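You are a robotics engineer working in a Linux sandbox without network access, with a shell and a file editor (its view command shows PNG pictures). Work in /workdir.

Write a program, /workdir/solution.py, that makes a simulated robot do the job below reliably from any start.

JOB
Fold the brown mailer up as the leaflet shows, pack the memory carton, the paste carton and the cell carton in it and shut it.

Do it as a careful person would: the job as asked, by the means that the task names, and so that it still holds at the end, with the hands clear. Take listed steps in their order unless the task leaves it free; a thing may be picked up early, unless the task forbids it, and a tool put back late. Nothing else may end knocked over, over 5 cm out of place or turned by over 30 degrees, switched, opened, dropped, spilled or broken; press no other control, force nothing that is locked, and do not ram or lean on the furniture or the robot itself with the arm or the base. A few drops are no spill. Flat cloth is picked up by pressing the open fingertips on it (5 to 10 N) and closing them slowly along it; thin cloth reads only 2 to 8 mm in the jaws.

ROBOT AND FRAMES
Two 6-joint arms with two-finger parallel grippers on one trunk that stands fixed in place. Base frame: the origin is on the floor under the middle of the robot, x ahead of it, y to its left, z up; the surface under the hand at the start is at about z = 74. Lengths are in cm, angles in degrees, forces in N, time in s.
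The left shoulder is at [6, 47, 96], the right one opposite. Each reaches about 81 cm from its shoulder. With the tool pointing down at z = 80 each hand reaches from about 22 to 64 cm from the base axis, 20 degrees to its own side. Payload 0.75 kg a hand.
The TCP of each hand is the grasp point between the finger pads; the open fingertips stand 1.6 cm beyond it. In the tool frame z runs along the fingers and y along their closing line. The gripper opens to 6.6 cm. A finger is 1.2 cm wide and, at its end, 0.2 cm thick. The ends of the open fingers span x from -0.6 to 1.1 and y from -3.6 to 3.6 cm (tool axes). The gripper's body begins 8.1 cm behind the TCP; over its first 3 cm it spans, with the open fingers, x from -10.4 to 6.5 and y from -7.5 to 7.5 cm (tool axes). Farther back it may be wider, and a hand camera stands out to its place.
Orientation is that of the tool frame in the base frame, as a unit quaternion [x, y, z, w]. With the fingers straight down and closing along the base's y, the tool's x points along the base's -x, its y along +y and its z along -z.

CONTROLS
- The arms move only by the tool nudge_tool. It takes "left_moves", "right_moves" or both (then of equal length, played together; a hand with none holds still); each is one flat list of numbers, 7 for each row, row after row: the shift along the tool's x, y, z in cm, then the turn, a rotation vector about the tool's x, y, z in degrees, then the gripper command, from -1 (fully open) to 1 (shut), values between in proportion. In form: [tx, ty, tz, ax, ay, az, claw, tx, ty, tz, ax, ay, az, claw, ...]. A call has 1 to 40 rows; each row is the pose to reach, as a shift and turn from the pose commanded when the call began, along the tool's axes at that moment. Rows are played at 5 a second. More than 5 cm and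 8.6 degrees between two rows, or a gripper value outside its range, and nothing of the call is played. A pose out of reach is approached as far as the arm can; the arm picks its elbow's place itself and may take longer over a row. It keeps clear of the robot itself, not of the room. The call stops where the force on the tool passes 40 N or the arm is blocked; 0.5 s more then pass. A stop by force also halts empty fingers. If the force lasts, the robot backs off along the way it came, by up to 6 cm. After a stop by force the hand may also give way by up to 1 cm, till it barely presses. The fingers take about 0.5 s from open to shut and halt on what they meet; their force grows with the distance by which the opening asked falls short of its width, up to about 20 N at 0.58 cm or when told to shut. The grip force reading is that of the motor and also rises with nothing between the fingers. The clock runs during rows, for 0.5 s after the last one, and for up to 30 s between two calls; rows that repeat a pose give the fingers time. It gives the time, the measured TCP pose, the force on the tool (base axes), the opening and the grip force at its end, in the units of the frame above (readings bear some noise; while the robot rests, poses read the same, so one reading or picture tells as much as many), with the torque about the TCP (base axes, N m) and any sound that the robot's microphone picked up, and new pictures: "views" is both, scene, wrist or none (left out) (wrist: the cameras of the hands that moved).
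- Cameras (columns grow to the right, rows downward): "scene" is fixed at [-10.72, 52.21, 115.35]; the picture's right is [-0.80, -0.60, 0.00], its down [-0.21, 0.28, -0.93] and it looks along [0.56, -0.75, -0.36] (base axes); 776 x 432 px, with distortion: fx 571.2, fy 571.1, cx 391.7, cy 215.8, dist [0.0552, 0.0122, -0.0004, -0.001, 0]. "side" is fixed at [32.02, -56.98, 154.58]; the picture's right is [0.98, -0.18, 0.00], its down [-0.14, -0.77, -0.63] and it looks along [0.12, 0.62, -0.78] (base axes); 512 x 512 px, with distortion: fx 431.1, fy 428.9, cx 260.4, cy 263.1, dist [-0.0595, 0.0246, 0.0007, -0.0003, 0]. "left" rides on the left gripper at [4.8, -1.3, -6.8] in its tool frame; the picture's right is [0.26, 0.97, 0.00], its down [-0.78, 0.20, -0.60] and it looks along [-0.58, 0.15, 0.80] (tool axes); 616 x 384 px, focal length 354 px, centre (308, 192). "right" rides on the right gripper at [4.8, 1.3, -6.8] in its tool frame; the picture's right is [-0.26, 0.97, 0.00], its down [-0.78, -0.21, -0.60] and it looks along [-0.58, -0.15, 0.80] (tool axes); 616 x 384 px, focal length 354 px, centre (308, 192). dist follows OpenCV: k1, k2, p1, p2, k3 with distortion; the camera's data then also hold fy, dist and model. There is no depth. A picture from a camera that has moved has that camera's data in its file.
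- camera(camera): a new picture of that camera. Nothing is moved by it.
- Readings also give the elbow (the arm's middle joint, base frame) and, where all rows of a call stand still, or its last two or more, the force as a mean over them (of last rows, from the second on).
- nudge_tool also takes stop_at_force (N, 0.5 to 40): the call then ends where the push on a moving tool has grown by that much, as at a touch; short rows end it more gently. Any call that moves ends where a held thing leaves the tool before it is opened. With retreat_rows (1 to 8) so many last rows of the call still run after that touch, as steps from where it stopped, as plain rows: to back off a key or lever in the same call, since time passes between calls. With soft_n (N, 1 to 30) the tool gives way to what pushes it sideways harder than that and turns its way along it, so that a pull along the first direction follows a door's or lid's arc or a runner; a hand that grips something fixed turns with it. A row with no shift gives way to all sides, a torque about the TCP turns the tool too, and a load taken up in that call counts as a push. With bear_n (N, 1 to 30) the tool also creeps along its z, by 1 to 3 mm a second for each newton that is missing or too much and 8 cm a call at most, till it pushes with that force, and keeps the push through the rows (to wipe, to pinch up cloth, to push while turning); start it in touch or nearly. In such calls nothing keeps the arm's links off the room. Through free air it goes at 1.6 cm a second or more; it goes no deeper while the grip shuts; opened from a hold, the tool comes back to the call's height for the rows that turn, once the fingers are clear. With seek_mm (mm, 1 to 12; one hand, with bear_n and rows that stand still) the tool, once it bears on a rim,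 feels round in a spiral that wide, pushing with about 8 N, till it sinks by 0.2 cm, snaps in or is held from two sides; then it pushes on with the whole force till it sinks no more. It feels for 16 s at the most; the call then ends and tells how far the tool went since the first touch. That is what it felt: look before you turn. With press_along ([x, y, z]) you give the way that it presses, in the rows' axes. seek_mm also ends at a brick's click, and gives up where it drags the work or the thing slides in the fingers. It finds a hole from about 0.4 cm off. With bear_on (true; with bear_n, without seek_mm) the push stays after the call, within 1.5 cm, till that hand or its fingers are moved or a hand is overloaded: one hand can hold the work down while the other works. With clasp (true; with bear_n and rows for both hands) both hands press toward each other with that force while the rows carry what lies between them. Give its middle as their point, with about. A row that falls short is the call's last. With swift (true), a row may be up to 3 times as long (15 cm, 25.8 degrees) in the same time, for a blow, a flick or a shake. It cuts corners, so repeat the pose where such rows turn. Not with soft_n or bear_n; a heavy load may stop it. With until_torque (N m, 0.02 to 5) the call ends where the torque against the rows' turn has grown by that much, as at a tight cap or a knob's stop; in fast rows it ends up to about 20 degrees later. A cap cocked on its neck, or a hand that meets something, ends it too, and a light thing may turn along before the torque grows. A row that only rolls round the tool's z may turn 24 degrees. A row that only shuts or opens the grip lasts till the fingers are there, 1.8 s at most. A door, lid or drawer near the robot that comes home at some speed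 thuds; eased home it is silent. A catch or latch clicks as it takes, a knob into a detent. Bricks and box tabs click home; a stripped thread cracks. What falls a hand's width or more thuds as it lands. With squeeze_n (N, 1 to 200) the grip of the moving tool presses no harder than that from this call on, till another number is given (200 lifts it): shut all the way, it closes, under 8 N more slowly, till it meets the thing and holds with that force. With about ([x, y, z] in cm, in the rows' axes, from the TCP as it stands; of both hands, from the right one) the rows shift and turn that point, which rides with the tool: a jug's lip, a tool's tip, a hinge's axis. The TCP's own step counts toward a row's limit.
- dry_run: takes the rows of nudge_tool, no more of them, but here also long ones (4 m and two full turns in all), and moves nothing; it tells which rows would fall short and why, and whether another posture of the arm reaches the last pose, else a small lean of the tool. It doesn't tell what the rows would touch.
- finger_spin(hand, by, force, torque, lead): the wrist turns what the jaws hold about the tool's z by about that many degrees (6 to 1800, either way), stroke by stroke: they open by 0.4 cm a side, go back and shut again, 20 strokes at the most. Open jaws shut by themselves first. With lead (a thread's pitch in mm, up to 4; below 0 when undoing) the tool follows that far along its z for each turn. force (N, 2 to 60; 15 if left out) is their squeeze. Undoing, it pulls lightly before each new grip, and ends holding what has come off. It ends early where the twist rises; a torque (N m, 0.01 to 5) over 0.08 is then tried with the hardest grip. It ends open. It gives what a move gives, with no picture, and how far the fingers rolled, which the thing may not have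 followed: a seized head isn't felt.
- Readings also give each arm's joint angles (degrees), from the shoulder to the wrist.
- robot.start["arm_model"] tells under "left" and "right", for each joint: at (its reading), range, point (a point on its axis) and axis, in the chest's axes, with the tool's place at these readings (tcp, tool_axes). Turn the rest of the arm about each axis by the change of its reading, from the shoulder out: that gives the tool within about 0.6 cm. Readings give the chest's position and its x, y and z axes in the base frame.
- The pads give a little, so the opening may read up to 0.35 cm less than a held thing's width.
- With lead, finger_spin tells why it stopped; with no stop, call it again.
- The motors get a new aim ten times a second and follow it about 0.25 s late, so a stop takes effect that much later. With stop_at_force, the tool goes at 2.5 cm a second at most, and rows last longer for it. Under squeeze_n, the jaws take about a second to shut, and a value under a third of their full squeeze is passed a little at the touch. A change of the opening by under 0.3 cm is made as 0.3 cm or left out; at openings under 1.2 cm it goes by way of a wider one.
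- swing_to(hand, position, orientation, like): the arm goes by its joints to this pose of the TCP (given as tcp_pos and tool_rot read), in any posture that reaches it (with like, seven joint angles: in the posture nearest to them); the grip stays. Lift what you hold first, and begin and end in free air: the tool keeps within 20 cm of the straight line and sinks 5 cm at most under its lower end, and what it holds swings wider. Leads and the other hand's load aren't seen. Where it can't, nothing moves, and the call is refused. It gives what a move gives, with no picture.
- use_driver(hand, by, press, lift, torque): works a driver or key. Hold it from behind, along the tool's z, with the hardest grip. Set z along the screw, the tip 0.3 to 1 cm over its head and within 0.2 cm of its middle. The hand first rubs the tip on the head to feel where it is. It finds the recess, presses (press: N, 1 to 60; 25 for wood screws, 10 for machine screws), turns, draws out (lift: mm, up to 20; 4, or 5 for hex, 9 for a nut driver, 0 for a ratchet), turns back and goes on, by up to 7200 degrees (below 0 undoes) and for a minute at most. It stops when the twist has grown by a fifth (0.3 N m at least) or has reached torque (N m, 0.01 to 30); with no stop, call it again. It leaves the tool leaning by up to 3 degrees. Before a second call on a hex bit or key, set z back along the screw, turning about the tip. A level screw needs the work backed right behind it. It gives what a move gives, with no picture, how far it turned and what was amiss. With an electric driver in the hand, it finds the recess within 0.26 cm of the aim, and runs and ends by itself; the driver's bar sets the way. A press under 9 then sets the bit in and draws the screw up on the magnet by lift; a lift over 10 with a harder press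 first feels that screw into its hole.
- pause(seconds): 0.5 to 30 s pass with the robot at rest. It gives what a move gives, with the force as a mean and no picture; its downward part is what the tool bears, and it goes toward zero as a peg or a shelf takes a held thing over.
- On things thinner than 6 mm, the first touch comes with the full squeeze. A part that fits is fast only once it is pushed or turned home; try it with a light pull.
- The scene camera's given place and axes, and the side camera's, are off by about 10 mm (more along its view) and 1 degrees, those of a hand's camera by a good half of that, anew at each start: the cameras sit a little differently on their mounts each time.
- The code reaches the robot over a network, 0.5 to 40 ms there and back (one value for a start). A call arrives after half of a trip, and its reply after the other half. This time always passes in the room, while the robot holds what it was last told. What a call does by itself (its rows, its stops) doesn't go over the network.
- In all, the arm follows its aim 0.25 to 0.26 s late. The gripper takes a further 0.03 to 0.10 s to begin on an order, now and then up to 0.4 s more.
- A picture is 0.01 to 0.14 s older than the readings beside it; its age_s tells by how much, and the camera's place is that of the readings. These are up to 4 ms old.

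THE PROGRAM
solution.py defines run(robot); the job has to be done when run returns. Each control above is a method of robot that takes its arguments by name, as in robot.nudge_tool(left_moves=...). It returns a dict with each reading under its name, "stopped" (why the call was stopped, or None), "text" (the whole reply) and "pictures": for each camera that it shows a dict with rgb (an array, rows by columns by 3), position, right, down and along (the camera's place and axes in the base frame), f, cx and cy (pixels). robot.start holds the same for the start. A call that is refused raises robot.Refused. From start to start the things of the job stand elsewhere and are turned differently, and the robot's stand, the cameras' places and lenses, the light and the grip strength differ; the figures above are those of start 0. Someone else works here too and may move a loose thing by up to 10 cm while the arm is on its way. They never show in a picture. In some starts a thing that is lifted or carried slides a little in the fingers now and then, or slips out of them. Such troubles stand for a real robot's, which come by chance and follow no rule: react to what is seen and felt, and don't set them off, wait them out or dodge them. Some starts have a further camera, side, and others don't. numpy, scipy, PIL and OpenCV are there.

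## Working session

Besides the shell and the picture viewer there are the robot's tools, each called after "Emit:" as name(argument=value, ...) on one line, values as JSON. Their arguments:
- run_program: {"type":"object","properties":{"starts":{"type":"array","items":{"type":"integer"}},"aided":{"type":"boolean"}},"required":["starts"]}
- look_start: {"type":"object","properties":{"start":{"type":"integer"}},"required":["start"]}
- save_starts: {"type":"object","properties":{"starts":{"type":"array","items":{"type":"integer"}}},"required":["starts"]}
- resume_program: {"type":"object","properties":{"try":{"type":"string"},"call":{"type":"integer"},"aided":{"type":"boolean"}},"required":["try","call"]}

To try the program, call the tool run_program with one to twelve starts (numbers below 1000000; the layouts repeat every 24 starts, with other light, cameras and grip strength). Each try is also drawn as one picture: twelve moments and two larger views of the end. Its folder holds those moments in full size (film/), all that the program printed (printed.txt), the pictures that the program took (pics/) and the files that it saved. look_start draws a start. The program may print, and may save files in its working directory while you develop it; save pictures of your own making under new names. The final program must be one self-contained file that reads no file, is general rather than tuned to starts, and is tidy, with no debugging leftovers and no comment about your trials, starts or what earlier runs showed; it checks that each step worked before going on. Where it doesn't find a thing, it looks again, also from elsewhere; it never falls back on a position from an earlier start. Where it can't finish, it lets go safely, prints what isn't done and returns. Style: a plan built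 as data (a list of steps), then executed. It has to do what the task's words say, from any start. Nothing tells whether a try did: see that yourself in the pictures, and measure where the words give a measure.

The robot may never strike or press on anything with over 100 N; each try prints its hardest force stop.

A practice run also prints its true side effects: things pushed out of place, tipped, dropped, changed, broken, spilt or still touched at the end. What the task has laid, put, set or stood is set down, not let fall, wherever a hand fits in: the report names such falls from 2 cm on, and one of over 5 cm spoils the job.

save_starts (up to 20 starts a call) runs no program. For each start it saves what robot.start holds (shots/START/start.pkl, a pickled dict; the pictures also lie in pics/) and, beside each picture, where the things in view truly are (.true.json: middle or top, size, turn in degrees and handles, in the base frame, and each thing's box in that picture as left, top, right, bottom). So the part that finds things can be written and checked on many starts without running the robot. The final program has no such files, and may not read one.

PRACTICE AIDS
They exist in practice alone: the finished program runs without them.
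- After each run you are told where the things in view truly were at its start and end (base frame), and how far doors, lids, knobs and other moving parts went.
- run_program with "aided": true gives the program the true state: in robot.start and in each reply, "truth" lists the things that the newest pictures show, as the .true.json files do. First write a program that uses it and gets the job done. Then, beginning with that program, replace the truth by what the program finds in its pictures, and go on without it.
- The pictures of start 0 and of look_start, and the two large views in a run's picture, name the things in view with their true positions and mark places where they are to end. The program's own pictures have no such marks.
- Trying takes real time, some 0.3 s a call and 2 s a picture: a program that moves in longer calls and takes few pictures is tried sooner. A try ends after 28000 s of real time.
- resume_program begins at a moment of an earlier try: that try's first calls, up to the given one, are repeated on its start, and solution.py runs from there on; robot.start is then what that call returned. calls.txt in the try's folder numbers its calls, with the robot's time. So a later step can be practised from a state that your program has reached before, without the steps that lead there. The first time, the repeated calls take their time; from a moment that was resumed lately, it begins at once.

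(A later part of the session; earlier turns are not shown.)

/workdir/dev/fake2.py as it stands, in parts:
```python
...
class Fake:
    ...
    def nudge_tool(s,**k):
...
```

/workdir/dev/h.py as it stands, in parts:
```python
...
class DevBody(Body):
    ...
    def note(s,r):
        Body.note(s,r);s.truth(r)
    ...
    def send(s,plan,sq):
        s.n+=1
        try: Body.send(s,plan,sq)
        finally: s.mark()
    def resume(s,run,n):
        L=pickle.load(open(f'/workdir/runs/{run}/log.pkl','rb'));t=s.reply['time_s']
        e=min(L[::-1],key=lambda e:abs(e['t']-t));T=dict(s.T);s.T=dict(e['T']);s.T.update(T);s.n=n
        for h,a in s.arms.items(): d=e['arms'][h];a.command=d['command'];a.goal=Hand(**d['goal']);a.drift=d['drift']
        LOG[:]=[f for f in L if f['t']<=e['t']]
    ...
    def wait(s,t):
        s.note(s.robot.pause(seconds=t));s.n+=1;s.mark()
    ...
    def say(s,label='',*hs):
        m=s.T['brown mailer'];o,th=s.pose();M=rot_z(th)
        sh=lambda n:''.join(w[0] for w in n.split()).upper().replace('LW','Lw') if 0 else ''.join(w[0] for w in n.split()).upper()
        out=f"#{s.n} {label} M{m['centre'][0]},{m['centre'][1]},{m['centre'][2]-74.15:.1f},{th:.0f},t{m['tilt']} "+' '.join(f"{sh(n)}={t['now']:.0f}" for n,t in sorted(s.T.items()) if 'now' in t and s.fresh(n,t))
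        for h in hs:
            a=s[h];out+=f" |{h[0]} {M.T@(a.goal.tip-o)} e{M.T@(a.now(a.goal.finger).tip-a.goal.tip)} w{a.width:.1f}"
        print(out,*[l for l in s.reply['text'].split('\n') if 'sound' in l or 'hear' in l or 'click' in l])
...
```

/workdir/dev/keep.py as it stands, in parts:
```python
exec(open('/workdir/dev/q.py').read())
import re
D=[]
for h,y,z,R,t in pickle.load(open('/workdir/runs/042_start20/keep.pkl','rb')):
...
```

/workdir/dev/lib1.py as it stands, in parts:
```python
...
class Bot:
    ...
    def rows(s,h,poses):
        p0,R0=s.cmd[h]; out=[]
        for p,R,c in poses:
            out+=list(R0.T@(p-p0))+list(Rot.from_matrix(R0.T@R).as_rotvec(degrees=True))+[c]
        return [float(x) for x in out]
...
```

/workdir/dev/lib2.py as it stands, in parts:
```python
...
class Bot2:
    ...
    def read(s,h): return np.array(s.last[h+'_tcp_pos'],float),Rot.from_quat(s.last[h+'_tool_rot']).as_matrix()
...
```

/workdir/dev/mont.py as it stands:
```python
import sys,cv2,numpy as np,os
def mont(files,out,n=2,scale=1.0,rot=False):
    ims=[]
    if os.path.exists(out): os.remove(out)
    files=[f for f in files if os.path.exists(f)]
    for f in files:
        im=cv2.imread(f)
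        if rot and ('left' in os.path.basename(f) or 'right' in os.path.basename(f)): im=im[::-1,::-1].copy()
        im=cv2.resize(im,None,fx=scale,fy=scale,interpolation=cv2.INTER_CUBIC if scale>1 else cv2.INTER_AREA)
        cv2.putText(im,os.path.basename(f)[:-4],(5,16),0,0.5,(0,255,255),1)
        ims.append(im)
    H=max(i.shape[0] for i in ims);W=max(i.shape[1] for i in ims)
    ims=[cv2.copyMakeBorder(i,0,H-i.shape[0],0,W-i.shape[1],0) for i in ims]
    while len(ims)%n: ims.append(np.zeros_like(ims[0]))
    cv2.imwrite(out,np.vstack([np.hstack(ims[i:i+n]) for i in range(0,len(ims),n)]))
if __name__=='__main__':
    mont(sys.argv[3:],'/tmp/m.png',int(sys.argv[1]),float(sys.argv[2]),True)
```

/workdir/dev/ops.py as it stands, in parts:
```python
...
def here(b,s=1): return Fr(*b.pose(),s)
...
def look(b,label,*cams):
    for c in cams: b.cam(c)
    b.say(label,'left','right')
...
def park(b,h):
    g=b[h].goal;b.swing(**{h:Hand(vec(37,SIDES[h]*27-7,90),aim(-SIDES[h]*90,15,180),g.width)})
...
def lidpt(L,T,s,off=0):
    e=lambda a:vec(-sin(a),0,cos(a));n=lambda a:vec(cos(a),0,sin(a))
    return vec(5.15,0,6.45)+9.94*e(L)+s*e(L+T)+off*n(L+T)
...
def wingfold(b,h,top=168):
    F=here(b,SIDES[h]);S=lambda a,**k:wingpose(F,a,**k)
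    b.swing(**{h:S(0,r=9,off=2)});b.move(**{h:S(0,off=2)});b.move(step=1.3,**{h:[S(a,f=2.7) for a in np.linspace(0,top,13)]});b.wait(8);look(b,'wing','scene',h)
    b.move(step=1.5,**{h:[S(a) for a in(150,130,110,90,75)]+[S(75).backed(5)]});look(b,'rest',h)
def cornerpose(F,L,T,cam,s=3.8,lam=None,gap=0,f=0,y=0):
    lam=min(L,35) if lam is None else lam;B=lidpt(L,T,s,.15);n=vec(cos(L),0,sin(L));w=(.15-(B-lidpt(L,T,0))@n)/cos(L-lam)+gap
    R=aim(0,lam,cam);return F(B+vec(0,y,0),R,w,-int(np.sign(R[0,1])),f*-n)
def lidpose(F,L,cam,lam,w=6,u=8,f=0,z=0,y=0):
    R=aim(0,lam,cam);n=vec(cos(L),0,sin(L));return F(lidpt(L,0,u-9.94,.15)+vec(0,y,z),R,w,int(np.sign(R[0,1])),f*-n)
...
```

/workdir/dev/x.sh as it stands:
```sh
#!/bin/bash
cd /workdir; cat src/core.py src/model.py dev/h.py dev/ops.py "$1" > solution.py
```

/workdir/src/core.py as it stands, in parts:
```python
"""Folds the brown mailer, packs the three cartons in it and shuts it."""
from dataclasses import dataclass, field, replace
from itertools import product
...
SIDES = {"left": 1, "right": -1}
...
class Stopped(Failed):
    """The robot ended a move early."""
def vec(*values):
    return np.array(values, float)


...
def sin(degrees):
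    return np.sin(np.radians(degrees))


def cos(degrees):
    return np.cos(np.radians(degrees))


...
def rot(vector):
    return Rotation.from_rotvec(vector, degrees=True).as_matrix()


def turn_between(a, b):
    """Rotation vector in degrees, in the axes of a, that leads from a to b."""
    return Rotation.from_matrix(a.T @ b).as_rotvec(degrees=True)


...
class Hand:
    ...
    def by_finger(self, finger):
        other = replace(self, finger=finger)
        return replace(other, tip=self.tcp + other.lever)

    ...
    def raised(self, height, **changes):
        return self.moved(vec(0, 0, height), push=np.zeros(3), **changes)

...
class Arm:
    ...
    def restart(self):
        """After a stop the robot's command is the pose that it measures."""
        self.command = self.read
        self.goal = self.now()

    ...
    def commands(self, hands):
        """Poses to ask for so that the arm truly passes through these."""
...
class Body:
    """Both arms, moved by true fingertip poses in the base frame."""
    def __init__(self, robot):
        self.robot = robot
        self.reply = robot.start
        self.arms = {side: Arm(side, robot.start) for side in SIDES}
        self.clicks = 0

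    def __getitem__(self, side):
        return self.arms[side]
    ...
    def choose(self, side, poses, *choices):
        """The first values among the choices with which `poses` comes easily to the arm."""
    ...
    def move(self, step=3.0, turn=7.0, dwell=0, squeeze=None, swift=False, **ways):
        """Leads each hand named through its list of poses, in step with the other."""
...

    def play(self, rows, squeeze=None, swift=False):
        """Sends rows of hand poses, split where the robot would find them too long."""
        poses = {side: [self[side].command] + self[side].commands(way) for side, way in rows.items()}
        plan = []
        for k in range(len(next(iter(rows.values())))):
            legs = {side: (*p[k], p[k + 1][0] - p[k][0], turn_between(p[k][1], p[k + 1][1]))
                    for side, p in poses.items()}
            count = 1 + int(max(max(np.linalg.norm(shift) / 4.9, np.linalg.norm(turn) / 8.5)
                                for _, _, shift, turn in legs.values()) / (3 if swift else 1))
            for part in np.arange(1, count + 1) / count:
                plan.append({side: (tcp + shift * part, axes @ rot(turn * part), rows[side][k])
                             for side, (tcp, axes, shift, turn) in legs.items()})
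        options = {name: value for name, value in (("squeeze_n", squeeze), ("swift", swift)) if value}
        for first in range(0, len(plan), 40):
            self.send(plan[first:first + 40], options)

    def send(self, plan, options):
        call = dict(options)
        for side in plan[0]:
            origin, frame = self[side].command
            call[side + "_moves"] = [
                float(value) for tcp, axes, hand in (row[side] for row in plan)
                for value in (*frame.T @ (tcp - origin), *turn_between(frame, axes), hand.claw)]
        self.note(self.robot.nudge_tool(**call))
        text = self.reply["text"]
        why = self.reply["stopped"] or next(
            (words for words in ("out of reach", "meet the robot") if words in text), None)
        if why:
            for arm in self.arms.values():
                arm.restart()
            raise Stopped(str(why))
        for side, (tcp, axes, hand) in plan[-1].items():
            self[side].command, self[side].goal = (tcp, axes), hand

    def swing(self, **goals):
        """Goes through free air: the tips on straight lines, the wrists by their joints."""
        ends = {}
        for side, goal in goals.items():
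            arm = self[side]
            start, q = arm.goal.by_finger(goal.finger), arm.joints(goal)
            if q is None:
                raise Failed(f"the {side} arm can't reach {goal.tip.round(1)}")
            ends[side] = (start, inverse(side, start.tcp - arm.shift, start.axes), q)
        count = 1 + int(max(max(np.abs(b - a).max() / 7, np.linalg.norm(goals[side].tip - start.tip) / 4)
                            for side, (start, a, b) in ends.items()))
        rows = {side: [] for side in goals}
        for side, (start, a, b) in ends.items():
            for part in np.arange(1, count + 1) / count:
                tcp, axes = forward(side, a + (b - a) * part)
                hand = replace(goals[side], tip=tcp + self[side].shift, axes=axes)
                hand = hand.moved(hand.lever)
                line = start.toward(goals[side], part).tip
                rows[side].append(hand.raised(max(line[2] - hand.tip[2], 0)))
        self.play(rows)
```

View /tmp/m.png

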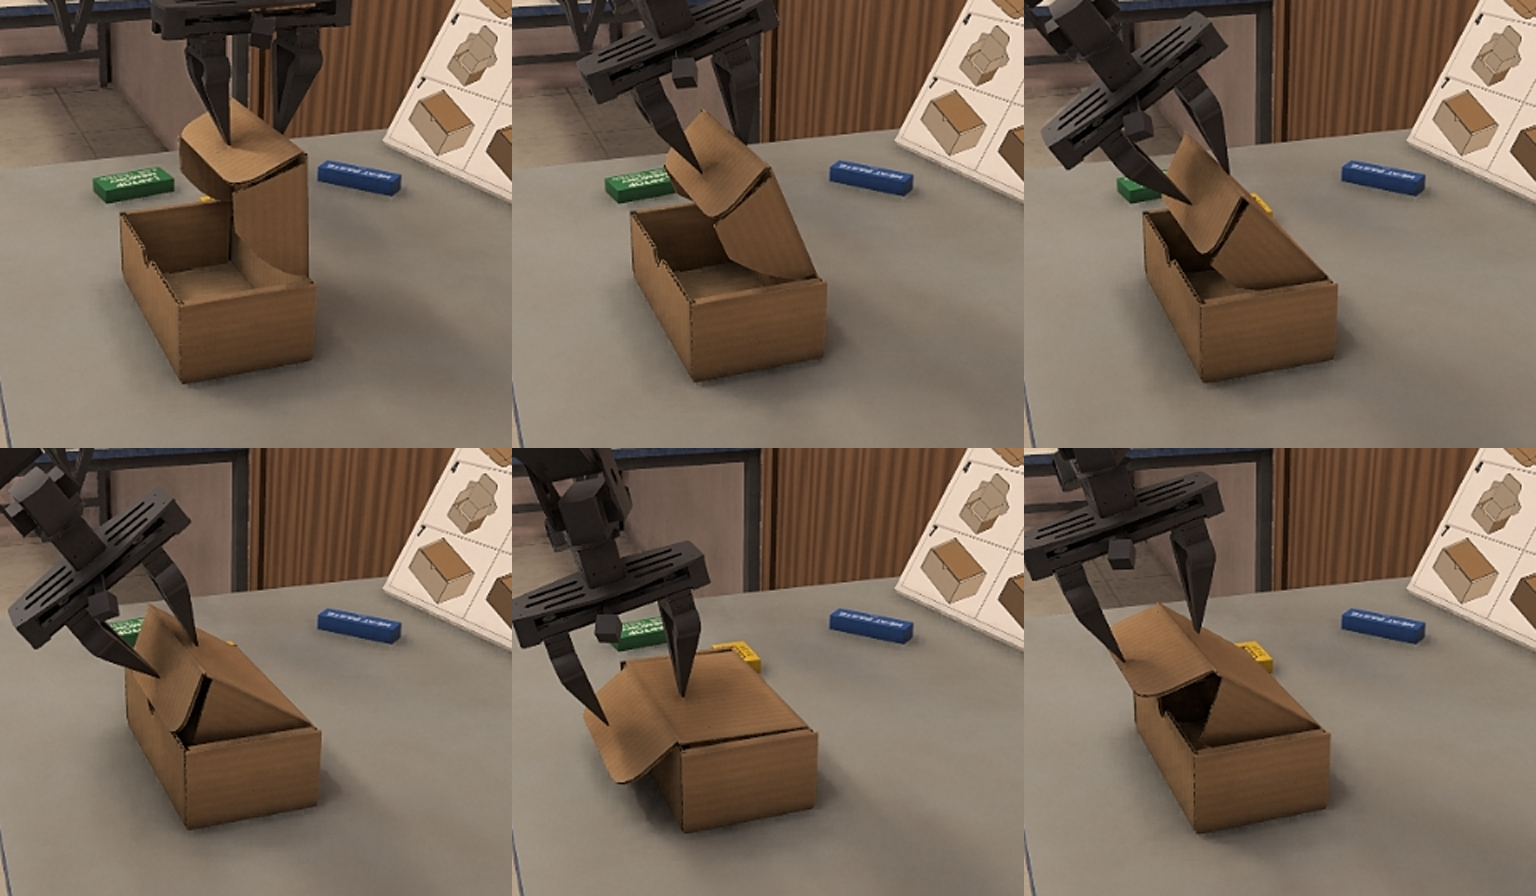

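```bash
cd /workdir
cat >> dev/ops.py <<'E'
def shut(b,h,T0=60,T=122,L0=25):
    F=here(b,SIDES[h]);C=lambda L,T,cam,**k:cornerpose(F,L,T,cam,lam=max(0,L-L0),**k)
    dn=lambda g,f:replace(g,push=vec(0,0,-f))
    path=lambda cam:[dn(C(0,t,cam,gap=.6),f) for t,f in zip(np.linspace(T0,T-4,5),(0,3,4,5,6))]+[dn(C(L,T-2,cam,gap=.4),6) for L in(8,16,L0)]+[dn(C(L,T,cam,gap=-.2),4) for L in(L0,35,45,52,59,66)]
    cam,=b.choose(h,path,(90,-90));P=path(cam)
    b.swing(**{h:P[0].raised(6)});b.move(step=1.2,**{h:[P[0].raised(1)]+P[:8]});look(b,'corner','scene',h)
    b.move(squeeze=11,dwell=3,**{h:P[8]});look(b,'squeezed',h)
    b.move(step=1.5,**{h:P[9:11]});look(b,'45','scene',h);b.move(step=1.5,**{h:P[11:]});look(b,'66','scene',h)
    g=P[-1];u=9.94-(g.by_finger(-g.finger).tip-F.o-F.M@lidpt(66,0,0,.15)).__matmul__(F.M@vec(sin(66),0,-cos(66)));print('u',u)
    b.move(step=1.2,squeeze=200,**{h:[lidpose(F,68,cam,25,w=g.width+.8,u=u,f=4),lidpose(F,72,cam,8,w=6.6,u=u,f=5)]});look(b,'open','scene')
    b.move(step=1.2,**{h:[lidpose(F,80,cam,8,w=6.6,u=u,f=7),lidpose(F,90,cam,8,w=6.6,u=u,f=12)]},dwell=5);b.say('pressed',h);look(b,'shut','scene');b.wait(10)
    b.move(**{h:[lidpose(F,90,cam,8,w=6.6,u=u,z=z) for z in(0,1,6)]});look(b,'off','scene',h)
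E
cat > /tmp/j.py <<'E'
def job(b):
    b.resume('059_start20',242)
    shut(b,'right');park(b,'right');b.wait(10);look(b,'end','left','right','scene')
E
dev/x.sh /tmp/j.py; python3 dev/fake2.py 20 059 242 2>&1 | cut -c1-160
```

```text
#246 corner M42.2,-10.0,-0.1,1,t0 BW=90 FW=89 LBE=89 LFE=89 LIW=97 LLW=102 LOW=90 LWT=83 RBE=89 RFE=89 RIW=87 RLW=102 ROW=90 RWT=92 TF=55 |l [-4.7 30.1 16. ] e[
#248 squeezed M42.2,-10.0,-0.1,1,t0  |l [-4.7 30.1 16. ] e[ 0.1 -0.   0.2] w0.0 |r [-1.2 -0.  12.4] e[-1.3 -0.1 -0. ] w5.9
#251 45 M42.2,-10.0,-0.1,1,t0  |l [-4.7 30.1 16. ] e[ 0.1 -0.   0.2] w0.0 |r [-2.9  0.   9.8] e[-0.4 -0.1 -0.1] w3.6
#254 66 M42.2,-10.0,-0.1,1,t0  |l [-4.7 30.1 16. ] e[ 0.1 -0.   0.2] w0.0 |r [-3.6  0.   6.7] e[-0.7 -0.4 -1.3] w3.6
u 6.5283106797530746
#256 open M42.2,-10.0,-0.1,1,t0  |l [-4.7 30.1 16. ] e[ 0.1 -0.   0.2] w0.0 |r [-1.  -0.   8.6] e[-1.4  0.4 -1.1] w6.6
#257 pressed M42.2,-10.0,-0.1,1,t0  |r [-1.4  0.   6.6] e[-1.7 -0.8 -2.3] w6.6
#258 shut M42.2,-10.0,-0.1,1,t0  |l [-4.7 30.1 16. ] e[ 0.1 -0.   0.2] w0.0 |r [-1.4  0.   6.6] e[-1.7 -0.8 -2.3] w6.6
#262 off M42.2,-10.0,-0.1,1,t0  |l [-4.7 30.1 16. ] e[ 0.1 -0.   0.2] w0.0 |r [-1.4  0.  12.6] e[0.2 0.3 1. ] w6.6
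#267 end M42.2,-10.0,-0.1,1,t0  |l [-4.7 30.1 16. ] e[ 0.1 -0.   0.2] w0.0 |r [ -5.6 -23.9  16. ] e[-0.1  0.   0.3] w6.6
```

Emit:
resume_program(try="059_start20", call=242, aided=true)

```text
start 20: the program ran to its end; ended at 458 s after 10 calls; force stops 0; side effects: wj mailer lid is still touched; wj mailer flap is still touched; picture: runs/060_start20/film.png
truly, at the start (base frame, cm): brown mailer middle [34.5, -7.5, 74.1], turned -103.0 degrees; memory carton middle [42.7, 19.2, 74.8], turned -171.0 degrees; brown mailer inside top [34.9, -7.6, 74.3], turned -103.0 degrees; paste carton middle [67.5, 13.2, 74.9], turned 131.0 degrees; cell carton middle [48.7, 9.3, 74.8], turned 88.0 degrees; brown mailer back wall middle [42.6, -9.3, 74.1], turned to -0.0 degrees (shut 90.0, open 0.0); brown mailer front wall middle [26.5, -5.7, 74.1], turned to 0.0 degrees (shut 90.0, open 0.0); brown mailer right outer wall middle [31.9, -19.3, 74.1], turned to -0.0 degrees (shut 90.0, open 0.0); brown mailer right back ear middle [40.1, -19.8, 74.1], turned to 0.0 degrees (shut 90.0, open 0.0); brown mailer right front ear middle [24.2, -16.3, 74.1], turned to -0.0 degrees (shut 90.0, open 0.0); brown mailer right wall top middle [31.2, -22.7, 74.1], turned to -0.0 degrees (shut 90.0, open 0.0); brown mailer left outer wall middle [37.1, 4.2, 74.1], turned to -0.0 degrees (shut 90.0, open 0.0); brown mailer left back ear middle [44.8, 1.2, 74.1], turned to 0.0 degrees (shut 90.0, open 0.0); brown mailer left front ear middle [28.9, 4.7, 74.1], turned to -0.0 degrees (shut 90.0, open 0.0); brown mailer lid middle [50.6, -11.1, 74.1], turned to -0.0 degrees (shut 90.0, open 0.0); brown mailer right inner wall middle [30.4, -26.0, 74.1], turned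 to -0.0 degrees (shut 90.0, open 0.0)
truly, at the end (base frame, cm): brown mailer middle [43.0, -10.1, 74.1], turned -90.0 degrees; memory carton middle [42.7, 19.2, 74.8], turned -171.0 degrees; paste carton middle [67.5, 13.2, 74.9], turned 131.0 degrees; cell carton middle [50.0, 9.0, 74.8], turned 91.0 degrees; brown mailer tuck flap middle [38.2, -10.1, 80.1], turned to 101.7 degrees (shut 90.0, open 0.0); brown mailer lid middle [43.1, -10.1, 81.7], turned to 74.8 degrees (shut 90.0, open 0.0); brown mailer front wall middle [37.8, -10.0, 77.3], turned to 89.5 degrees (shut 90.0, open 0.0); brown mailer left lid wing middle [42.7, -2.9, 79.5], turned to 102.1 degrees (shut 90.0, open 0.0); brown mailer right lid wing middle [42.6, -17.3, 79.5], turned to 101.8 degrees (shut 90.0, open 0.0); brown mailer left wall top middle [43.0, -1.6, 80.5], turned to 82.6 degrees (shut 90.0, open 0.0); brown mailer right wall top middle [42.9, -18.6, 80.4], turned to 92.2 degrees (shut 90.0, open 0.0); brown mailer left inner wall middle [43.0, -1.9, 77.5], turned to 96.7 degrees (shut 90.0, open 0.0); brown mailer back wall middle [48.1, -10.1, 77.3], turned to 91.2 degrees (shut 90.0, open 0.0); brown mailer left outer wall middle [43.0, -1.2, 77.3], turned to 89.6 degrees (shut 90.0, open 0.0); brown mailer right outer wall middle [42.9, -18.9, 77.3], turned to 89.6 degrees (shut 90.0, open 0.0)
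truly, parts that move: brown mailer back wall turns from 90 (shut) to 0 (open) degrees: -0 at the start, -0 to 91.2 on the way, 91.2 at the end; brown mailer front wall turns from 90 (shut) to 0 (open) degrees: 0 at the start, 0 to 89.5 on the way, 89.5 at the end; brown mailer right outer wall turns from 90 (shut) to 0 (open) degrees: -0 at the start, -0 to 89.6 on the way, 89.6 at the end; brown mailer right back ear turns from 90 (shut) to 0 (open) degrees: 0 at the start, 0 to 0 on the way, 0 at the end; brown mailer right front ear turns from 90 (shut) to 0 (open) degrees: -0 at the start, -0 to -0 on the way, -0 at the end; brown mailer right wall top turns from 90 (shut) to 0 (open) degrees: -0 at the start, -0 to 94.1 on the way, 92.2 at the end; brown mailer left outer wall turns from 90 (shut) to 0 (open) degrees: -0 at the start, -0 to 89.6 on the way, 89.6 at the end; brown mailer left back ear turns from 90 (shut) to 0 (open) degrees: 0 at the start, 0 to 0 on the way, 0 at the end
#246 corner M43.0,-9.9,-0.1,2,t0 BW=91 FW=90 LBE=89 LFE=89 LIW=97 LLW=102 LOW=90 LWT=83 L=27 RBE=89 RFE=89 RIW=87 RLW=102 ROW=90 RWT=92 TF=113 |l [-5.  30.1 16. ] e[ 0.1 -0.   0.2] w0.0 |r [-2.2 -0.  12.4] e[-0.2 -0.  -0.2] w4.3
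#248 squeezed M42.9,-10.0,-0.1,2,t0 L=29 TF=115 |l [-4.8 30.2 16. ] e[ 0.1 -0.   0.2] w0.0 |r [-1.9  0.  12.4] e[-0.3 -0.  -0.3] w4.0
#251 45 M42.7,-10.0,0.0,1,t0 L=50 |l [-5.2 30.1 16. ] e[ 0.1 -0.   0.2] w0.0 |r [-3.4  0.   9.8] e[-0.3 -0.1 -0.3] w3.8
FAILED stopped in row 3 (right hand): the held thing left the tool; the commanded pose is now the measured one
#252 fail M43.0,-10.1,-0.1,0,t0 L=75 TF=102 |l [-5.9 30.1 16.3] e[0. 0. 0.] w0.0 |r [-3.6 -0.   7.2] e[0. 0. 0.] w3.6
```

```bash
cd /workdir; python3 - <<'E'
s=open('src/core.py').read()
a=s.index("    def play(self, rows");b=s.index("    def swing(self")
new='''    def play(self, rows, squeeze=None, swift=False):
        """Sends rows of hand poses. Where card merely slides in the fingers the
        robot stops and drops both hands' aims; they are then taken up again."""
        poses = {side: self[side].commands(way) for side, way in rows.items()}
        todo = [{side: (*poses[side][k], way[k]) for side, way in rows.items()}
                for k in range(len(next(iter(rows.values()))))]
        options = {name: value for name, value in (("squeeze_n", squeeze), ("swift", swift)) if value}
        slides = 0
        while todo:
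            todo = self.split(todo, 3 if swift else 1)
            aims = {side: (*arm.command, arm.goal) for side, arm in self.arms.items()}
            try:
                self.send(todo[:40], options)
                todo = todo[40:]
            except Stopped as stop:
                row, slides = re.search(r"row (\\d+).*left the tool", str(stop)), slides + 1
                if row is None or slides > 3 or self.carrying:
                    raise
                todo = [{**aims, **step} for step in todo[max(int(row[1]) - 1, 0):]]

    def split(self, todo, stride):
        """The same way in rows that are short enough for the robot."""
        last, plan = {side: arm.command for side, arm in self.arms.items()}, []
        for step in todo:
            legs = {side: (tcp - last[side][0], turn_between(last[side][1], axes))
                    for side, (tcp, axes, _) in step.items()}
            count = 1 + int(max(max(np.linalg.norm(shift) / 4.9, np.linalg.norm(turn) / 8.5)
                                for shift, turn in legs.values()) / stride)
            plan += [{side: (last[side][0] + shift * part, last[side][1] @ rot(turn * part), step[side][2])
                      for side, (shift, turn) in legs.items()} for part in np.arange(1, count + 1) / count]
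            last = step
        return plan

    def send(self, plan, options):
        call = dict(options)
        for side in plan[0]:
            origin, frame = self[side].command
            call[side + "_moves"] = [
                float(value) for tcp, axes, hand in (row[side] for row in plan)
                for value in (*frame.T @ (tcp - origin), *turn_between(frame, axes), hand.claw)]
        self.note(self.robot.nudge_tool(**call))
        text = self.reply["text"]
        why = self.reply["stopped"] or next(
            (words for words in ("out of reach", "meet the robot") if words in text), None)
        if why:
            for arm in self.arms.values():
                arm.restart()
            raise Stopped(str(why))
        for side, (tcp, axes, hand) in plan[-1].items():
            self[side].command, self[side].goal = (tcp, axes), hand

'''
s=s[:a]+new+s[b:]
s=s.replace("from dataclasses import","import re\nfrom dataclasses import").replace("        self.clicks = 0\n","        self.clicks = 0\n        self.carrying = False\n")
open('src/core.py','w').write(s)
s=open('dev/h.py').read()
s=s.replace("        try: Body.send(s,plan,sq)\n","        try: Body.send(s,plan,sq)\n        except Stopped as e: print(f'#{s.n} STOP',str(e)[:70]);raise\n")
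open('dev/h.py','w').write(s)
E
cat > /tmp/j.py <<'E'
def job(b):
    b.resume('060_start20',252);h='right';F=here(b,-1);cam=90;u=6.5;g=b[h].goal
    print((F.M.T@g.axes).round(2),lidpose(F,76,90,25).axes.round(2))
    b.move(step=1.2,squeeze=200,**{h:[lidpose(F,75,cam,25,w=g.width+.8,u=u,f=4),lidpose(F,76,cam,8,w=6.6,u=u,f=5)]});look(b,'open','scene')
    b.move(step=1.2,**{h:[lidpose(F,80,cam,8,w=6.6,u=u,f=7),lidpose(F,90,cam,8,w=6.6,u=u,f=12)]},dwell=5);b.say('pressed',h);look(b,'shut','scene');b.wait(10)
    b.move(**{h:[lidpose(F,90,cam,8,w=6.6,u=u,z=z) for z in(0,1,6)]});look(b,'off','scene',h)
    park(b,'right');b.wait(30);look(b,'end','left','right','scene')
E
dev/x.sh /tmp/j.py; python3 dev/fake2.py 20 060 252 2>&1 | cut -c1-160
```

```text
[[ 0.  -0.8  0.6]
 [ 1.   0.  -0. ]
 [-0.  -0.6 -0.8]] [[ 0.  -0.9  0.4]
 [-1.  -0.  -0. ]
 [ 0.  -0.4 -0.9]]
#254 open M43.0,-10.1,-0.1,0,t0 BW=91 FW=90 LBE=89 LFE=89 LIW=97 LLW=102 LOW=90 LWT=83 L=75 RBE=89 RFE=89 RIW=87 RLW=102 ROW=90 RWT=92 TF=102 |l [-5.9 30.1 16.3
#255 pressed M43.0,-10.1,-0.1,0,t0  |r [-1.4  0.   6.6] e[-1.7 -0.8 -2.4] w6.6
#256 shut M43.0,-10.1,-0.1,0,t0  |l [-5.9 30.1 16.3] e[0. 0. 0.] w0.0 |r [-1.4  0.   6.6] e[-1.7 -0.8 -2.4] w6.6
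#260 off M43.0,-10.1,-0.1,0,t0  |l [-5.9 30.1 16.3] e[0. 0. 0.] w0.0 |r [-1.4  0.  12.6] e[0.2 0.3 1. ] w6.6
#265 end M43.0,-10.1,-0.1,0,t0  |l [-5.9 30.1 16.3] e[0. 0. 0.] w0.0 |r [ -6.  -23.9  16. ] e[-0.1  0.   0.3] w6.6
```

Emit:
resume_program(try="060_start20", call=252, aided=true)

```text
start 20: the program ran to its end; ended at 509 s after 13 calls; force stops 0; side effects: none; picture: runs/061_start20/film.png
truly, at the start (base frame, cm): brown mailer middle [34.5, -7.5, 74.1], turned -103.0 degrees; memory carton middle [42.7, 19.2, 74.8], turned -171.0 degrees; brown mailer inside top [34.9, -7.6, 74.3], turned -103.0 degrees; paste carton middle [67.5, 13.2, 74.9], turned 131.0 degrees; cell carton middle [48.7, 9.3, 74.8], turned 88.0 degrees; brown mailer back wall middle [42.6, -9.3, 74.1], turned to -0.0 degrees (shut 90.0, open 0.0); brown mailer front wall middle [26.5, -5.7, 74.1], turned to 0.0 degrees (shut 90.0, open 0.0); brown mailer right outer wall middle [31.9, -19.3, 74.1], turned to -0.0 degrees (shut 90.0, open 0.0); brown mailer right back ear middle [40.1, -19.8, 74.1], turned to 0.0 degrees (shut 90.0, open 0.0); brown mailer right front ear middle [24.2, -16.3, 74.1], turned to -0.0 degrees (shut 90.0, open 0.0); brown mailer right wall top middle [31.2, -22.7, 74.1], turned to -0.0 degrees (shut 90.0, open 0.0); brown mailer left outer wall middle [37.1, 4.2, 74.1], turned to -0.0 degrees (shut 90.0, open 0.0); brown mailer left back ear middle [44.8, 1.2, 74.1], turned to 0.0 degrees (shut 90.0, open 0.0); brown mailer left front ear middle [28.9, 4.7, 74.1], turned to -0.0 degrees (shut 90.0, open 0.0); brown mailer lid middle [50.6, -11.1, 74.1], turned to -0.0 degrees (shut 90.0, open 0.0); brown mailer right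 inner wall middle [30.4, -26.0, 74.1], turned to -0.0 degrees (shut 90.0, open 0.0)
truly, at the end (base frame, cm): brown mailer middle [42.2, -10.1, 74.1], turned -91.0 degrees; memory carton middle [42.7, 19.2, 74.8], turned -171.0 degrees; paste carton middle [67.5, 13.2, 74.9], turned 131.0 degrees; cell carton middle [50.0, 9.0, 74.8], turned 91.0 degrees; brown mailer right wall top middle [42.1, -18.6, 80.4], turned to 92.1 degrees (shut 90.0, open 0.0); brown mailer right outer wall middle [42.1, -19.0, 77.3], turned to 89.6 degrees (shut 90.0, open 0.0); brown mailer right inner wall middle [42.1, -18.2, 77.4], turned to 87.3 degrees (shut 90.0, open 0.0); brown mailer right lid wing middle [42.2, -17.3, 78.0], turned to 101.7 degrees (shut 90.0, open 0.0); brown mailer left wall top middle [42.3, -1.6, 80.5], turned to 82.6 degrees (shut 90.0, open 0.0); brown mailer left outer wall middle [42.3, -1.2, 77.3], turned to 89.6 degrees (shut 90.0, open 0.0); washing basket middle [39.7, -55.0, 75.7], turned -92.0 degrees; brown mailer left inner wall middle [42.3, -2.0, 77.5], turned to 96.7 degrees (shut 90.0, open 0.0); brown mailer lid middle [42.2, -10.1, 80.2], turned to 91.5 degrees (shut 90.0, open 0.0); brown mailer left lid wing middle [42.4, -2.9, 78.0], turned to 102.1 degrees (shut 90.0, open 0.0); brown mailer front wall middle [37.0, -10.0, 77.3], turned to 89.2 degrees (shut 90.0, open 0.0); brown mailer tuck flap middle [37.3, -10.0, 77.2], turned to 88.1 degrees (shut 90.0, open 0.0)
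truly, parts that move: brown mailer back wall turns from 90 (shut) to 0 (open) degrees: -0 at the start, -0 to 91.2 on the way, 91.2 at the end; brown mailer front wall turns from 90 (shut) to 0 (open) degrees: 0 at the start, 0 to 89.5 on the way, 89.2 at the end; brown mailer right outer wall turns from 90 (shut) to 0 (open) degrees: -0 at the start, -0 to 89.6 on the way, 89.6 at the end; brown mailer right back ear turns from 90 (shut) to 0 (open) degrees: 0 at the start, 0 to 0 on the way, 0 at the end; brown mailer right front ear turns from 90 (shut) to 0 (open) degrees: -0 at the start, -0 to -0 on the way, -0 at the end; brown mailer right wall top turns from 90 (shut) to 0 (open) degrees: -0 at the start, -0 to 92.5 on the way, 92.1 at the end; brown mailer left outer wall turns from 90 (shut) to 0 (open) degrees: -0 at the start, -0 to 89.6 on the way, 89.6 at the end; brown mailer left back ear turns from 90 (shut) to 0 (open) degrees: 0 at the start, 0 to 89.5 on the way, 89.5 at the end
[[ 0.  -0.8  0.6]
 [ 1.   0.  -0. ]
 [-0.  -0.6 -0.8]] [[ 0.  -0.9  0.4]
 [-1.  -0.  -0. ]
 [ 0.  -0.4 -0.9]]
#254 open M42.3,-10.0,-0.1,0,t0 BW=91 FW=90 LBE=90 LFE=89 LIW=97 LLW=102 LOW=90 LWT=83 L=81 RBE=89 RFE=89 RIW=87 RLW=102 ROW=90 RWT=92 TF=98 |l [-5.2 30.  16.3] e[ 0. -0.  0.] w0.0 |r [-0.4 -0.1  8.2] e[-1.2  0.2 -0.7] w6.6
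#255 pressed M42.0,-10.2,-0.1,-1,t0 L=92 TF=88 |r [-0.4  0.1  6.6] e[-1.2  0.  -0.4] w6.5
#256 shut M42.0,-10.2,-0.1,-1,t0  |l [-5.4 30.1 16.3] e[0. 0. 0.] w0.0 |r [-0.4  0.1  6.6] e[-1.2  0.  -0.4] w6.5
#260 off M42.2,-10.1,-0.1,-1,t0  |l [-5.6 30.  16.3] e[ 0. -0.  0.] w0.0 |r [-0.5 -0.  12.6] e[-0.2  0.1 -0.3] w6.6
#265 end M42.2,-10.1,-0.1,-1,t0  |l [-5.6 30.  16.3] e[0. 0. 0.] w0.0 |r [ -4.8 -24.   16. ] e[-0.3  0.1 -0. ] w6.6
```

```bash
cd /workdir
python3 dev/mont.py 2 1.0 $(ls runs/061_start20/pics/*.png | tail -5 | grep -v left)
```

```text
(no output)
```

View /tmp/m.png

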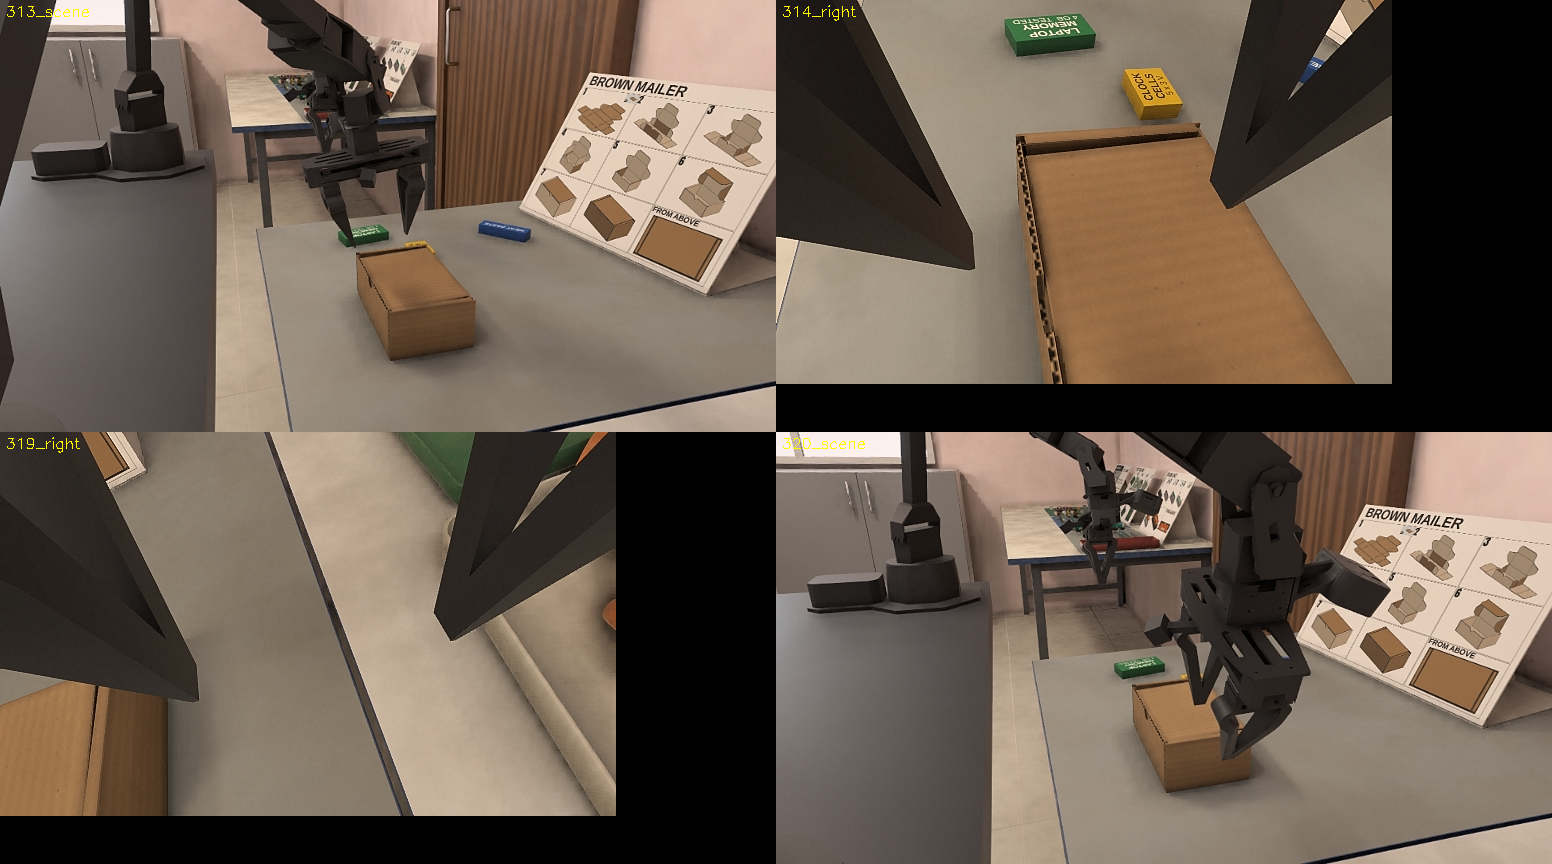

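```bash
cd /workdir; for r in 055 056 057 058 059 060 061; do d=$(ls -d runs/${r}_*); echo $d $(stat -c %y $d/solution.py | cut -c12-19) $(stat -c %y $d/printed.txt | cut -c12-19) $(stat -c %y $d/film.png | cut -c12-19) first $(stat -c %y $(ls $d/pics/*.png | head -1) | cut -c12-19) last $(stat -c %y $(ls $d/pics/*.png | tail -1) | cut -c12-19); done; cat dev/flat.py dev/cal.py dev/finger.py
```

```text
runs/055_start20 03:21:47 03:23:13 00:00:00 first 00:00:00 last 00:00:00
runs/056_start20 03:24:31 03:26:02 00:00:00 first 00:00:00 last 00:00:00
runs/057_start20 03:26:59 03:28:09 00:00:00 first 00:00:00 last 00:00:00
runs/058_start20 03:34:46 03:36:36 00:00:00 first 00:00:00 last 00:00:00
runs/059_start20 03:38:59 03:41:01 00:00:00 first 00:00:00 last 00:00:00
runs/060_start20 03:43:45 03:45:28 00:00:00 first 00:00:00 last 00:00:00
runs/061_start20 03:46:42 03:47:26 00:00:00 first 00:00:00 last 00:00:00
import sys;sys.path.insert(0,'/workdir/dev')
from lib1 import *
from scipy.optimize import least_squares
from scipy.ndimage import map_coordinates as mc
HALF=[(-11.37,1.0),(-11.37,8.5),(-11.2,8.5),(-11.1,10.7),(-9.6,13.05),(-5.75,13.05),(-5.5,12.6),(-5.3,12.6),(-5.3,15.13),(-4.95,15.13),(-4.6,21.8),(-1.1,21.8),(-.8,21.97),(.8,21.97),(1.1,21.8),(4.6,21.8),(4.95,15.13),(5.3,15.13),(5.3,12.6),(5.5,12.6),(5.75,13.05),(9.6,13.05),(11.1,10.7),(11.2,8.5),(11.8,8.5),(12.3,9.7),(13.7,11.4),(16.0,13.0),(19.0,13.0),(20.72,7.71),(21.39,7.71),(21.39,7.22),(25.0,7.2),(26.42,6.62),(27.02,5.2),(27.02,0)]
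def samples(H,ds=0.5):
    P=[];N=[];I=[]
    for s in(1,-1):
        for i in range(len(H)-1):
            a=A(H[i][0],s*H[i][1]);b=A(H[i+1][0],s*H[i+1][1]);L=np.linalg.norm(b-a)
            if L<0.9: continue
            t=(b-a)/L;n=s*A(-t[1],t[0])
            for u in np.linspace(0.3,L-0.3,max(2,int(L/ds))): P.append(a+t*u);N.append(n);I.append(i+u/L)
    return np.c_[P,np.zeros(len(P))],np.c_[N,np.zeros(len(P))],np.array(I)
def chroma(rgb):
    f=cv2.GaussianBlur(rgb.astype(np.float32),(0,0),0.7)
    return (f[...,0]-f[...,2])/(f.sum(2)/3+25),f.sum(2)/3
def fit(pic,o,M,H=HALF):
    c,l=chroma(pic['rgb']);Rc=np.array([pic['right'],pic['down'],pic['along']]).T;pc=A(*pic['position'])
    u,_,v=np.linalg.svd(Rc);Rc=u@v
    P,N,I=samples(H);P=P@M.T+o;N=N@M.T
    P=P.copy();P[:,2]+=np.where(((pc-P)*N).sum(1)>0,0.15,0.3)
    def proj(x,P):
        q=(P-pc-x[3:])@(Rot.from_rotvec(x[:3]).as_matrix()@Rc);return q[:,:2]/np.maximum(q[:,2:],1)*pic['f']+[pic['cx'],pic['cy']]
    x=np.zeros(6);dark=cv2.dilate((l<60).astype(np.uint8),np.ones((3,3)));dark=cv2.dilate(cv2.morphologyEx(dark,cv2.MORPH_OPEN,np.ones((9,9))),np.ones((5,5))).astype(float)
    for rad in(45,30,20,12,8,5,4,4):
        uv=proj(x,P);T=np.cross(N,[0,0,1]);t=proj(x,P+T*.05)-uv;n=np.c_[t[:,1],-t[:,0]];n/=np.linalg.norm(n,axis=1)[:,None]+1e-9
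        n*=np.sign(((proj(x,P+N*.05)-uv)*n).sum(1))[:,None]
        s=np.arange(-rad-3,rad+3.01,0.5);G=uv[:,None]+n[:,None]*s[None,:,None]
        v=mc(c,[G[...,1],G[...,0]],order=1,cval=np.nan);dk=mc(dark,[G[...,1],G[...,0]],order=0,cval=1)
        g=np.nan_to_num(v[:,:-6]-v[:,6:])*(dk[:,:-6]+dk[:,6:]==0);ss=s[3:-3]
        k=np.argmax(g*np.exp(-(ss/rad)**2/2),1);gm=g[np.arange(len(k)),k]
        w=np.clip(g-0.6*gm[:,None],0,None)*(abs(ss[None]-ss[k][:,None])<3);d=(w*ss).sum(1)/(w.sum(1)+1e-9)
        ok=gm>0.12;tg=uv+n*d[:,None]
        f=lambda x:np.r_[((proj(x,P[ok])-tg[ok])*n[ok]).sum(1),x[:3]*10*(rad/10),x[3:]*(rad/10)**2*3]
        x=least_squares(f,x,loss='cauchy',f_scale=max(0.7,rad/5)).x
    res=((proj(x,P)-tg)*n).sum(1);sc=((proj(x,P+N*.05)-proj(x,P))*n).sum(1)/.05
    return dict(x=x,p=pc+x[3:],R=Rot.from_rotvec(x[:3]).as_matrix()@Rc,ok=ok,res=res,cm=-res/sc,I=I,uv=proj(x,P),P=P,tg=tg,n=n)
if __name__=='__main__':
    L=pickle.load(open('/workdir/runs/007_start20/log.pkl','rb'))
    o=A(34.55,-7.5,74);M=Rz(np.radians(-13))
    out=[];ims=[]
    for cmd,r,pics in L[1:]:
        for h,p in pics.items():
            f=fit(p,o,M);f.update(h=h,r=r,pic={k:v for k,v in p.items() if k!='rgb'});out.append(f)
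            print(h,np.degrees(f['x'][:3]),f['x'][3:],f['ok'].sum(),(abs(f['res'][f['ok']])<1.5).mean().round(2))
            im=p['rgb'][:,:,::-1].copy()
            for u,k in zip(f['uv'],f['ok']): cv2.circle(im,tuple(np.clip(u,-9999,9999).astype(int)),2,(0,255,0) if k else (0,0,255),-1)
            ims.append(cv2.resize(im,None,fx=.5,fy=.5,interpolation=cv2.INTER_AREA))
    pickle.dump(out,open('/tmp/fits.pkl','wb'))
    cv2.imwrite('/tmp/m.png',np.vstack([np.hstack(ims[i:i+4]) for i in (0,4,22,26)]))
    I=np.concatenate([f['I'][f['ok']] for f in out]);c=np.concatenate([f['cm'][f['ok']] for f in out])
    for i in range(len(HALF)-1):
        m=(I>=i)&(I<i+1)
        if m.sum()>10:
            fr=I[m]-i;print(HALF[i],HALF[i+1],m.sum(),np.array([np.median(c[m][(fr>=a)&(fr<a+.34)]) if ((fr>=a)&(fr<a+.34)).any() else np.nan for a in(0,.33,.66)]))
import sys;sys.path.insert(0,'/workdir/dev')
from lib1 import *
from scipy.optimize import least_squares
F=pickle.load(open('/tmp/fits.pkl','rb'))
def grav(h,q):
    g=SG[h];R1=Rz(g*q[0])@Ry(q[1]);R2=R1@Ry(q[2]);p,R,J=fk(h,q,True);e=SH[h]+R1@A(5.955,0,30);w=e+R2@A(0,0,30)
    ms=[(0.8,SH[h]+R1@A(1,0,20),2),(0.32,e+R2@A(0,0,10),3),(0.41,e+R2@A(0,0,25),4),(0.12,w+R[:,2]*4,5),(0.6,w+R@A(-1,0,9),6)]
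    pt=[SH[h],SH[h],e,w,w,w];t=np.zeros(6)
    for m,c,n in ms:
        for j in range(n): t[j]+=np.cross(c-pt[j],A(0,0,-9.81*m))@J[3:,j]/100
    return t
for h in('right','left'):
    G=[f for f in F if f['h']==h]
    for f in G:
        r=f['r'];f['tp']=A(*r[h+'_tcp_pos']);f['tR']=Rot.from_quat(r[h+'_tool_rot']).as_matrix();f['q']=ik(h,f['tp'],f['tR']);f['g']=grav(h,f['q'])
        f['m']=f['ok']&(abs(f['res'])<1.5)
        pc=f['pic'];f['cR']=f['tR'].T@np.array([pc['right'],pc['down'],pc['along']]).T;f['cp']=f['tR'].T@(A(*pc['position'])-f['tp'])
    cp=np.mean([f['cp'] for f in G],0);cR=Rot.from_matrix([f['cR'] for f in G]).mean().as_matrix();print(h,cp,np.std([f['cp'] for f in G],0),np.round(cR,4).tolist())
    def campose(x,f):
        q=f['q']+np.radians(x[12:18]+x[18:24]*f['g']+x[24:30]*np.tanh(f['g']*20));p,R=fk(h,q)
        p=p+R@(cp+x[3:6]);R=R@Rot.from_rotvec(x[:3],degrees=True).as_matrix()@cR
        B=Rot.from_rotvec(x[6:9],degrees=True).as_matrix()
        return B@(p-SH[h])+SH[h]+x[9:12],B@R
    def res(x):
        o=[]
        for f in G:
            p,R=campose(x,f);q=(f['P'][f['m']]-p)@R;pc=f['pic']
            o.append(((q[:,:2]/q[:,2:]*pc['f']*(1+x[30]/100)+[pc['cx'],pc['cy']]-f['tg'][f['m']])*f['n'][f['m']]).sum(1))
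        return np.concatenate(o)
    for name,idx in[('mount',range(6)),('mount+base',range(12)),('mount+off',[*range(6),*range(12,18)]),('mount+off+sag',[*range(6),*range(12,24)]),('mount+off+bl',[*range(6),*range(12,18),*range(24,30)]),('mount+off+sag+bl',[*range(6),*range(12,30)]),('all',range(31))]:
        idx=list(idx)
        def full(y): x=np.zeros(31);x[idx]=y;return x
        y=least_squares(lambda y:np.r_[res(full(y)),y*1.0],np.zeros(len(idx))).x;x=full(y)
        print(name,'rms',res(x).std().round(2),'\n   mount',x[:6],'base',x[6:12],'\n   off',x[12:18],'sag',x[18:24],'bl',x[24:30],x[30].round(2))
import sys,glob;sys.path.insert(0,'/workdir/dev')
from lib1 import *
from scipy.optimize import least_squares
from scipy.ndimage import map_coordinates as mc
CR={'right':np.array([[-.2559,-.7756,-.577],[.9667,-.2053,-.1528],[0,-.597,.8022]])}
u,_,v=np.linalg.svd(CR['right']);CR['right']=u@v
CR['left']=np.diag([1,-1,1])@CR['right']@np.diag([-1,1,1])
CP={'right':A(4.77,1.29,-6.78),'left':A(4.77,-1.29,-6.78)}
def edges(g,w):
    x0,x1,zt,t,xa,xb,T,ya,y0=g;P=[];D=[];I=[]
    for s in(1,-1):
        for a,b,n in(((x1,t,zt),(xb,T,-2),14),((x0,y0,zt),(xa,ya,-2),14),((x0,y0,zt),(x1,y0,zt),6)):
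            a=A(*a);b=A(*b);u=np.linspace(.05,1,n) if n>6 else np.linspace(.15,.85,n)
            p=a+u[:,None]*(b-a);p[:,1]=s*(p[:,1]+w/2);P.append(p);D.append(np.tile((b-a)*[1,s,1],(n,1)));I.append(np.tile([0.25,s*(w/2+.3),-.5],(n,1)))
    return np.vstack(P),np.vstack(D),np.vstack(I)
def pr(h,x,P,pic):
    q=(P-CP[h]-x[3:])@(Rot.from_rotvec(x[:3],degrees=True).as_matrix()@CR[h]);return q[:,:2]/q[:,2:]*pic['f']+[pic['cx'],pic['cy']]
def normals(h,x,g,w,pic):
    P,D,I=edges(g,w);uv=pr(h,x,P,pic);t=pr(h,x,P+D*.01,pic)-uv;n=np.c_[t[:,1],-t[:,0]];n/=np.linalg.norm(n,axis=1)[:,None]
    return P,uv,n*np.sign(((uv-pr(h,x,I,pic))*n).sum(1))[:,None]
def fit(h,pic,w,g,x=None):
    l=np.log(cv2.GaussianBlur(pic['rgb'].astype(np.float32).mean(2),(0,0),.7)+25)
    rads=(25,15,8,4,3) if x is None else (4,3)
    if x is None:
        best=-9;ls=cv2.GaussianBlur(l,(0,0),3)
        for d in np.mgrid[-1:1.01:.2,-1:1.01:.2,-1:1.01:.33].reshape(3,-1).T:
            xx=np.r_[0,0,0,d];P,uv,n=normals(h,xx,g,w,pic);f=lambda p:mc(ls,p[:,::-1].T,order=1,mode='nearest')
            sc=np.clip(f(uv+7*n)-f(uv-7*n),-.5,.5).mean()
            if sc>best: best,x=sc,xx
        rads=(10,6,4,3)
    for rad in rads:
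        P,uv,n=normals(h,x,g,w,pic);s=np.arange(-rad-2,rad+2.01,.5);G=uv[:,None]+n[:,None]*s[None,:,None]
        v=np.exp(mc(l,[G[...,1],G[...,0]],order=1,cval=np.nan));gr=np.nan_to_num((v[:,4:]-v[:,:-4])/v[:,:-4].min(1,keepdims=True));ss=s[2:-2]
        k=gr.argmax(1);gm=gr.max(1);wt=np.clip(gr-.6*gm[:,None],0,None)*(abs(ss[None]-ss[k][:,None])<3);d=(wt*ss).sum(1)/(wt.sum(1)+1e-9);ok=gm>.2;tg=uv+n*d[:,None]
        r=least_squares(lambda x:np.r_[((pr(h,x,P,pic)-tg)*n).sum(1)[ok]*2,x[:3]/.4,x[3:]/.4],x,loss='soft_l1');x=r.x
    return x,ok,tg,n,((pr(h,x,P,pic)-tg)*n).sum(1)
if __name__=='__main__':
    S=[]
    for s in range(24):
        d=pickle.load(open(f'/workdir/shots/{s}/start.pkl','rb'))
        for h in SG: S.append((h,d['pictures'][h],6.6))
    g=A(-.25,.75,1.6,.1,-1.3,1.9,1.3,.2,0);X=[None]*len(S)
    for it in range(3):
        F=[fit(h,p,w,g,x) for (h,p,w),x in zip(S,X)];X=[f[0] for f in F]
        def res(z):
            P=edges(z[:9],6.6)[0];o=[]
            for i,((h,p,w),f) in enumerate(zip(S,F)):
                x=z[9+6*i:15+6*i];o+=[((pr(h,x,P,p)-f[2])*f[3]).sum(1)[f[1]]*2,x[:3]/.4,x[3:]/.4]
            return np.concatenate(o+[z[8:9]*100])
        z=least_squares(res,np.r_[g,np.concatenate(X)],x_scale='jac',max_nfev=6).x;g=z[:9];X=list(z[9:].reshape(-1,6))
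        print(g,np.std(X,0),np.mean(X,0))
    F=[fit(h,p,w,g) for (h,p,w) in S]
    print(np.array([np.r_[np.std(f[4][f[1]]),f[1].sum()] for f in F]).T);print(np.abs(np.array([f[0] for f in F])-X).max(0));print(F[40][0],F[41][0],S[40][0])
    print(np.nanmedian([np.where(f[1],f[4],np.nan) for f in F],0))
```

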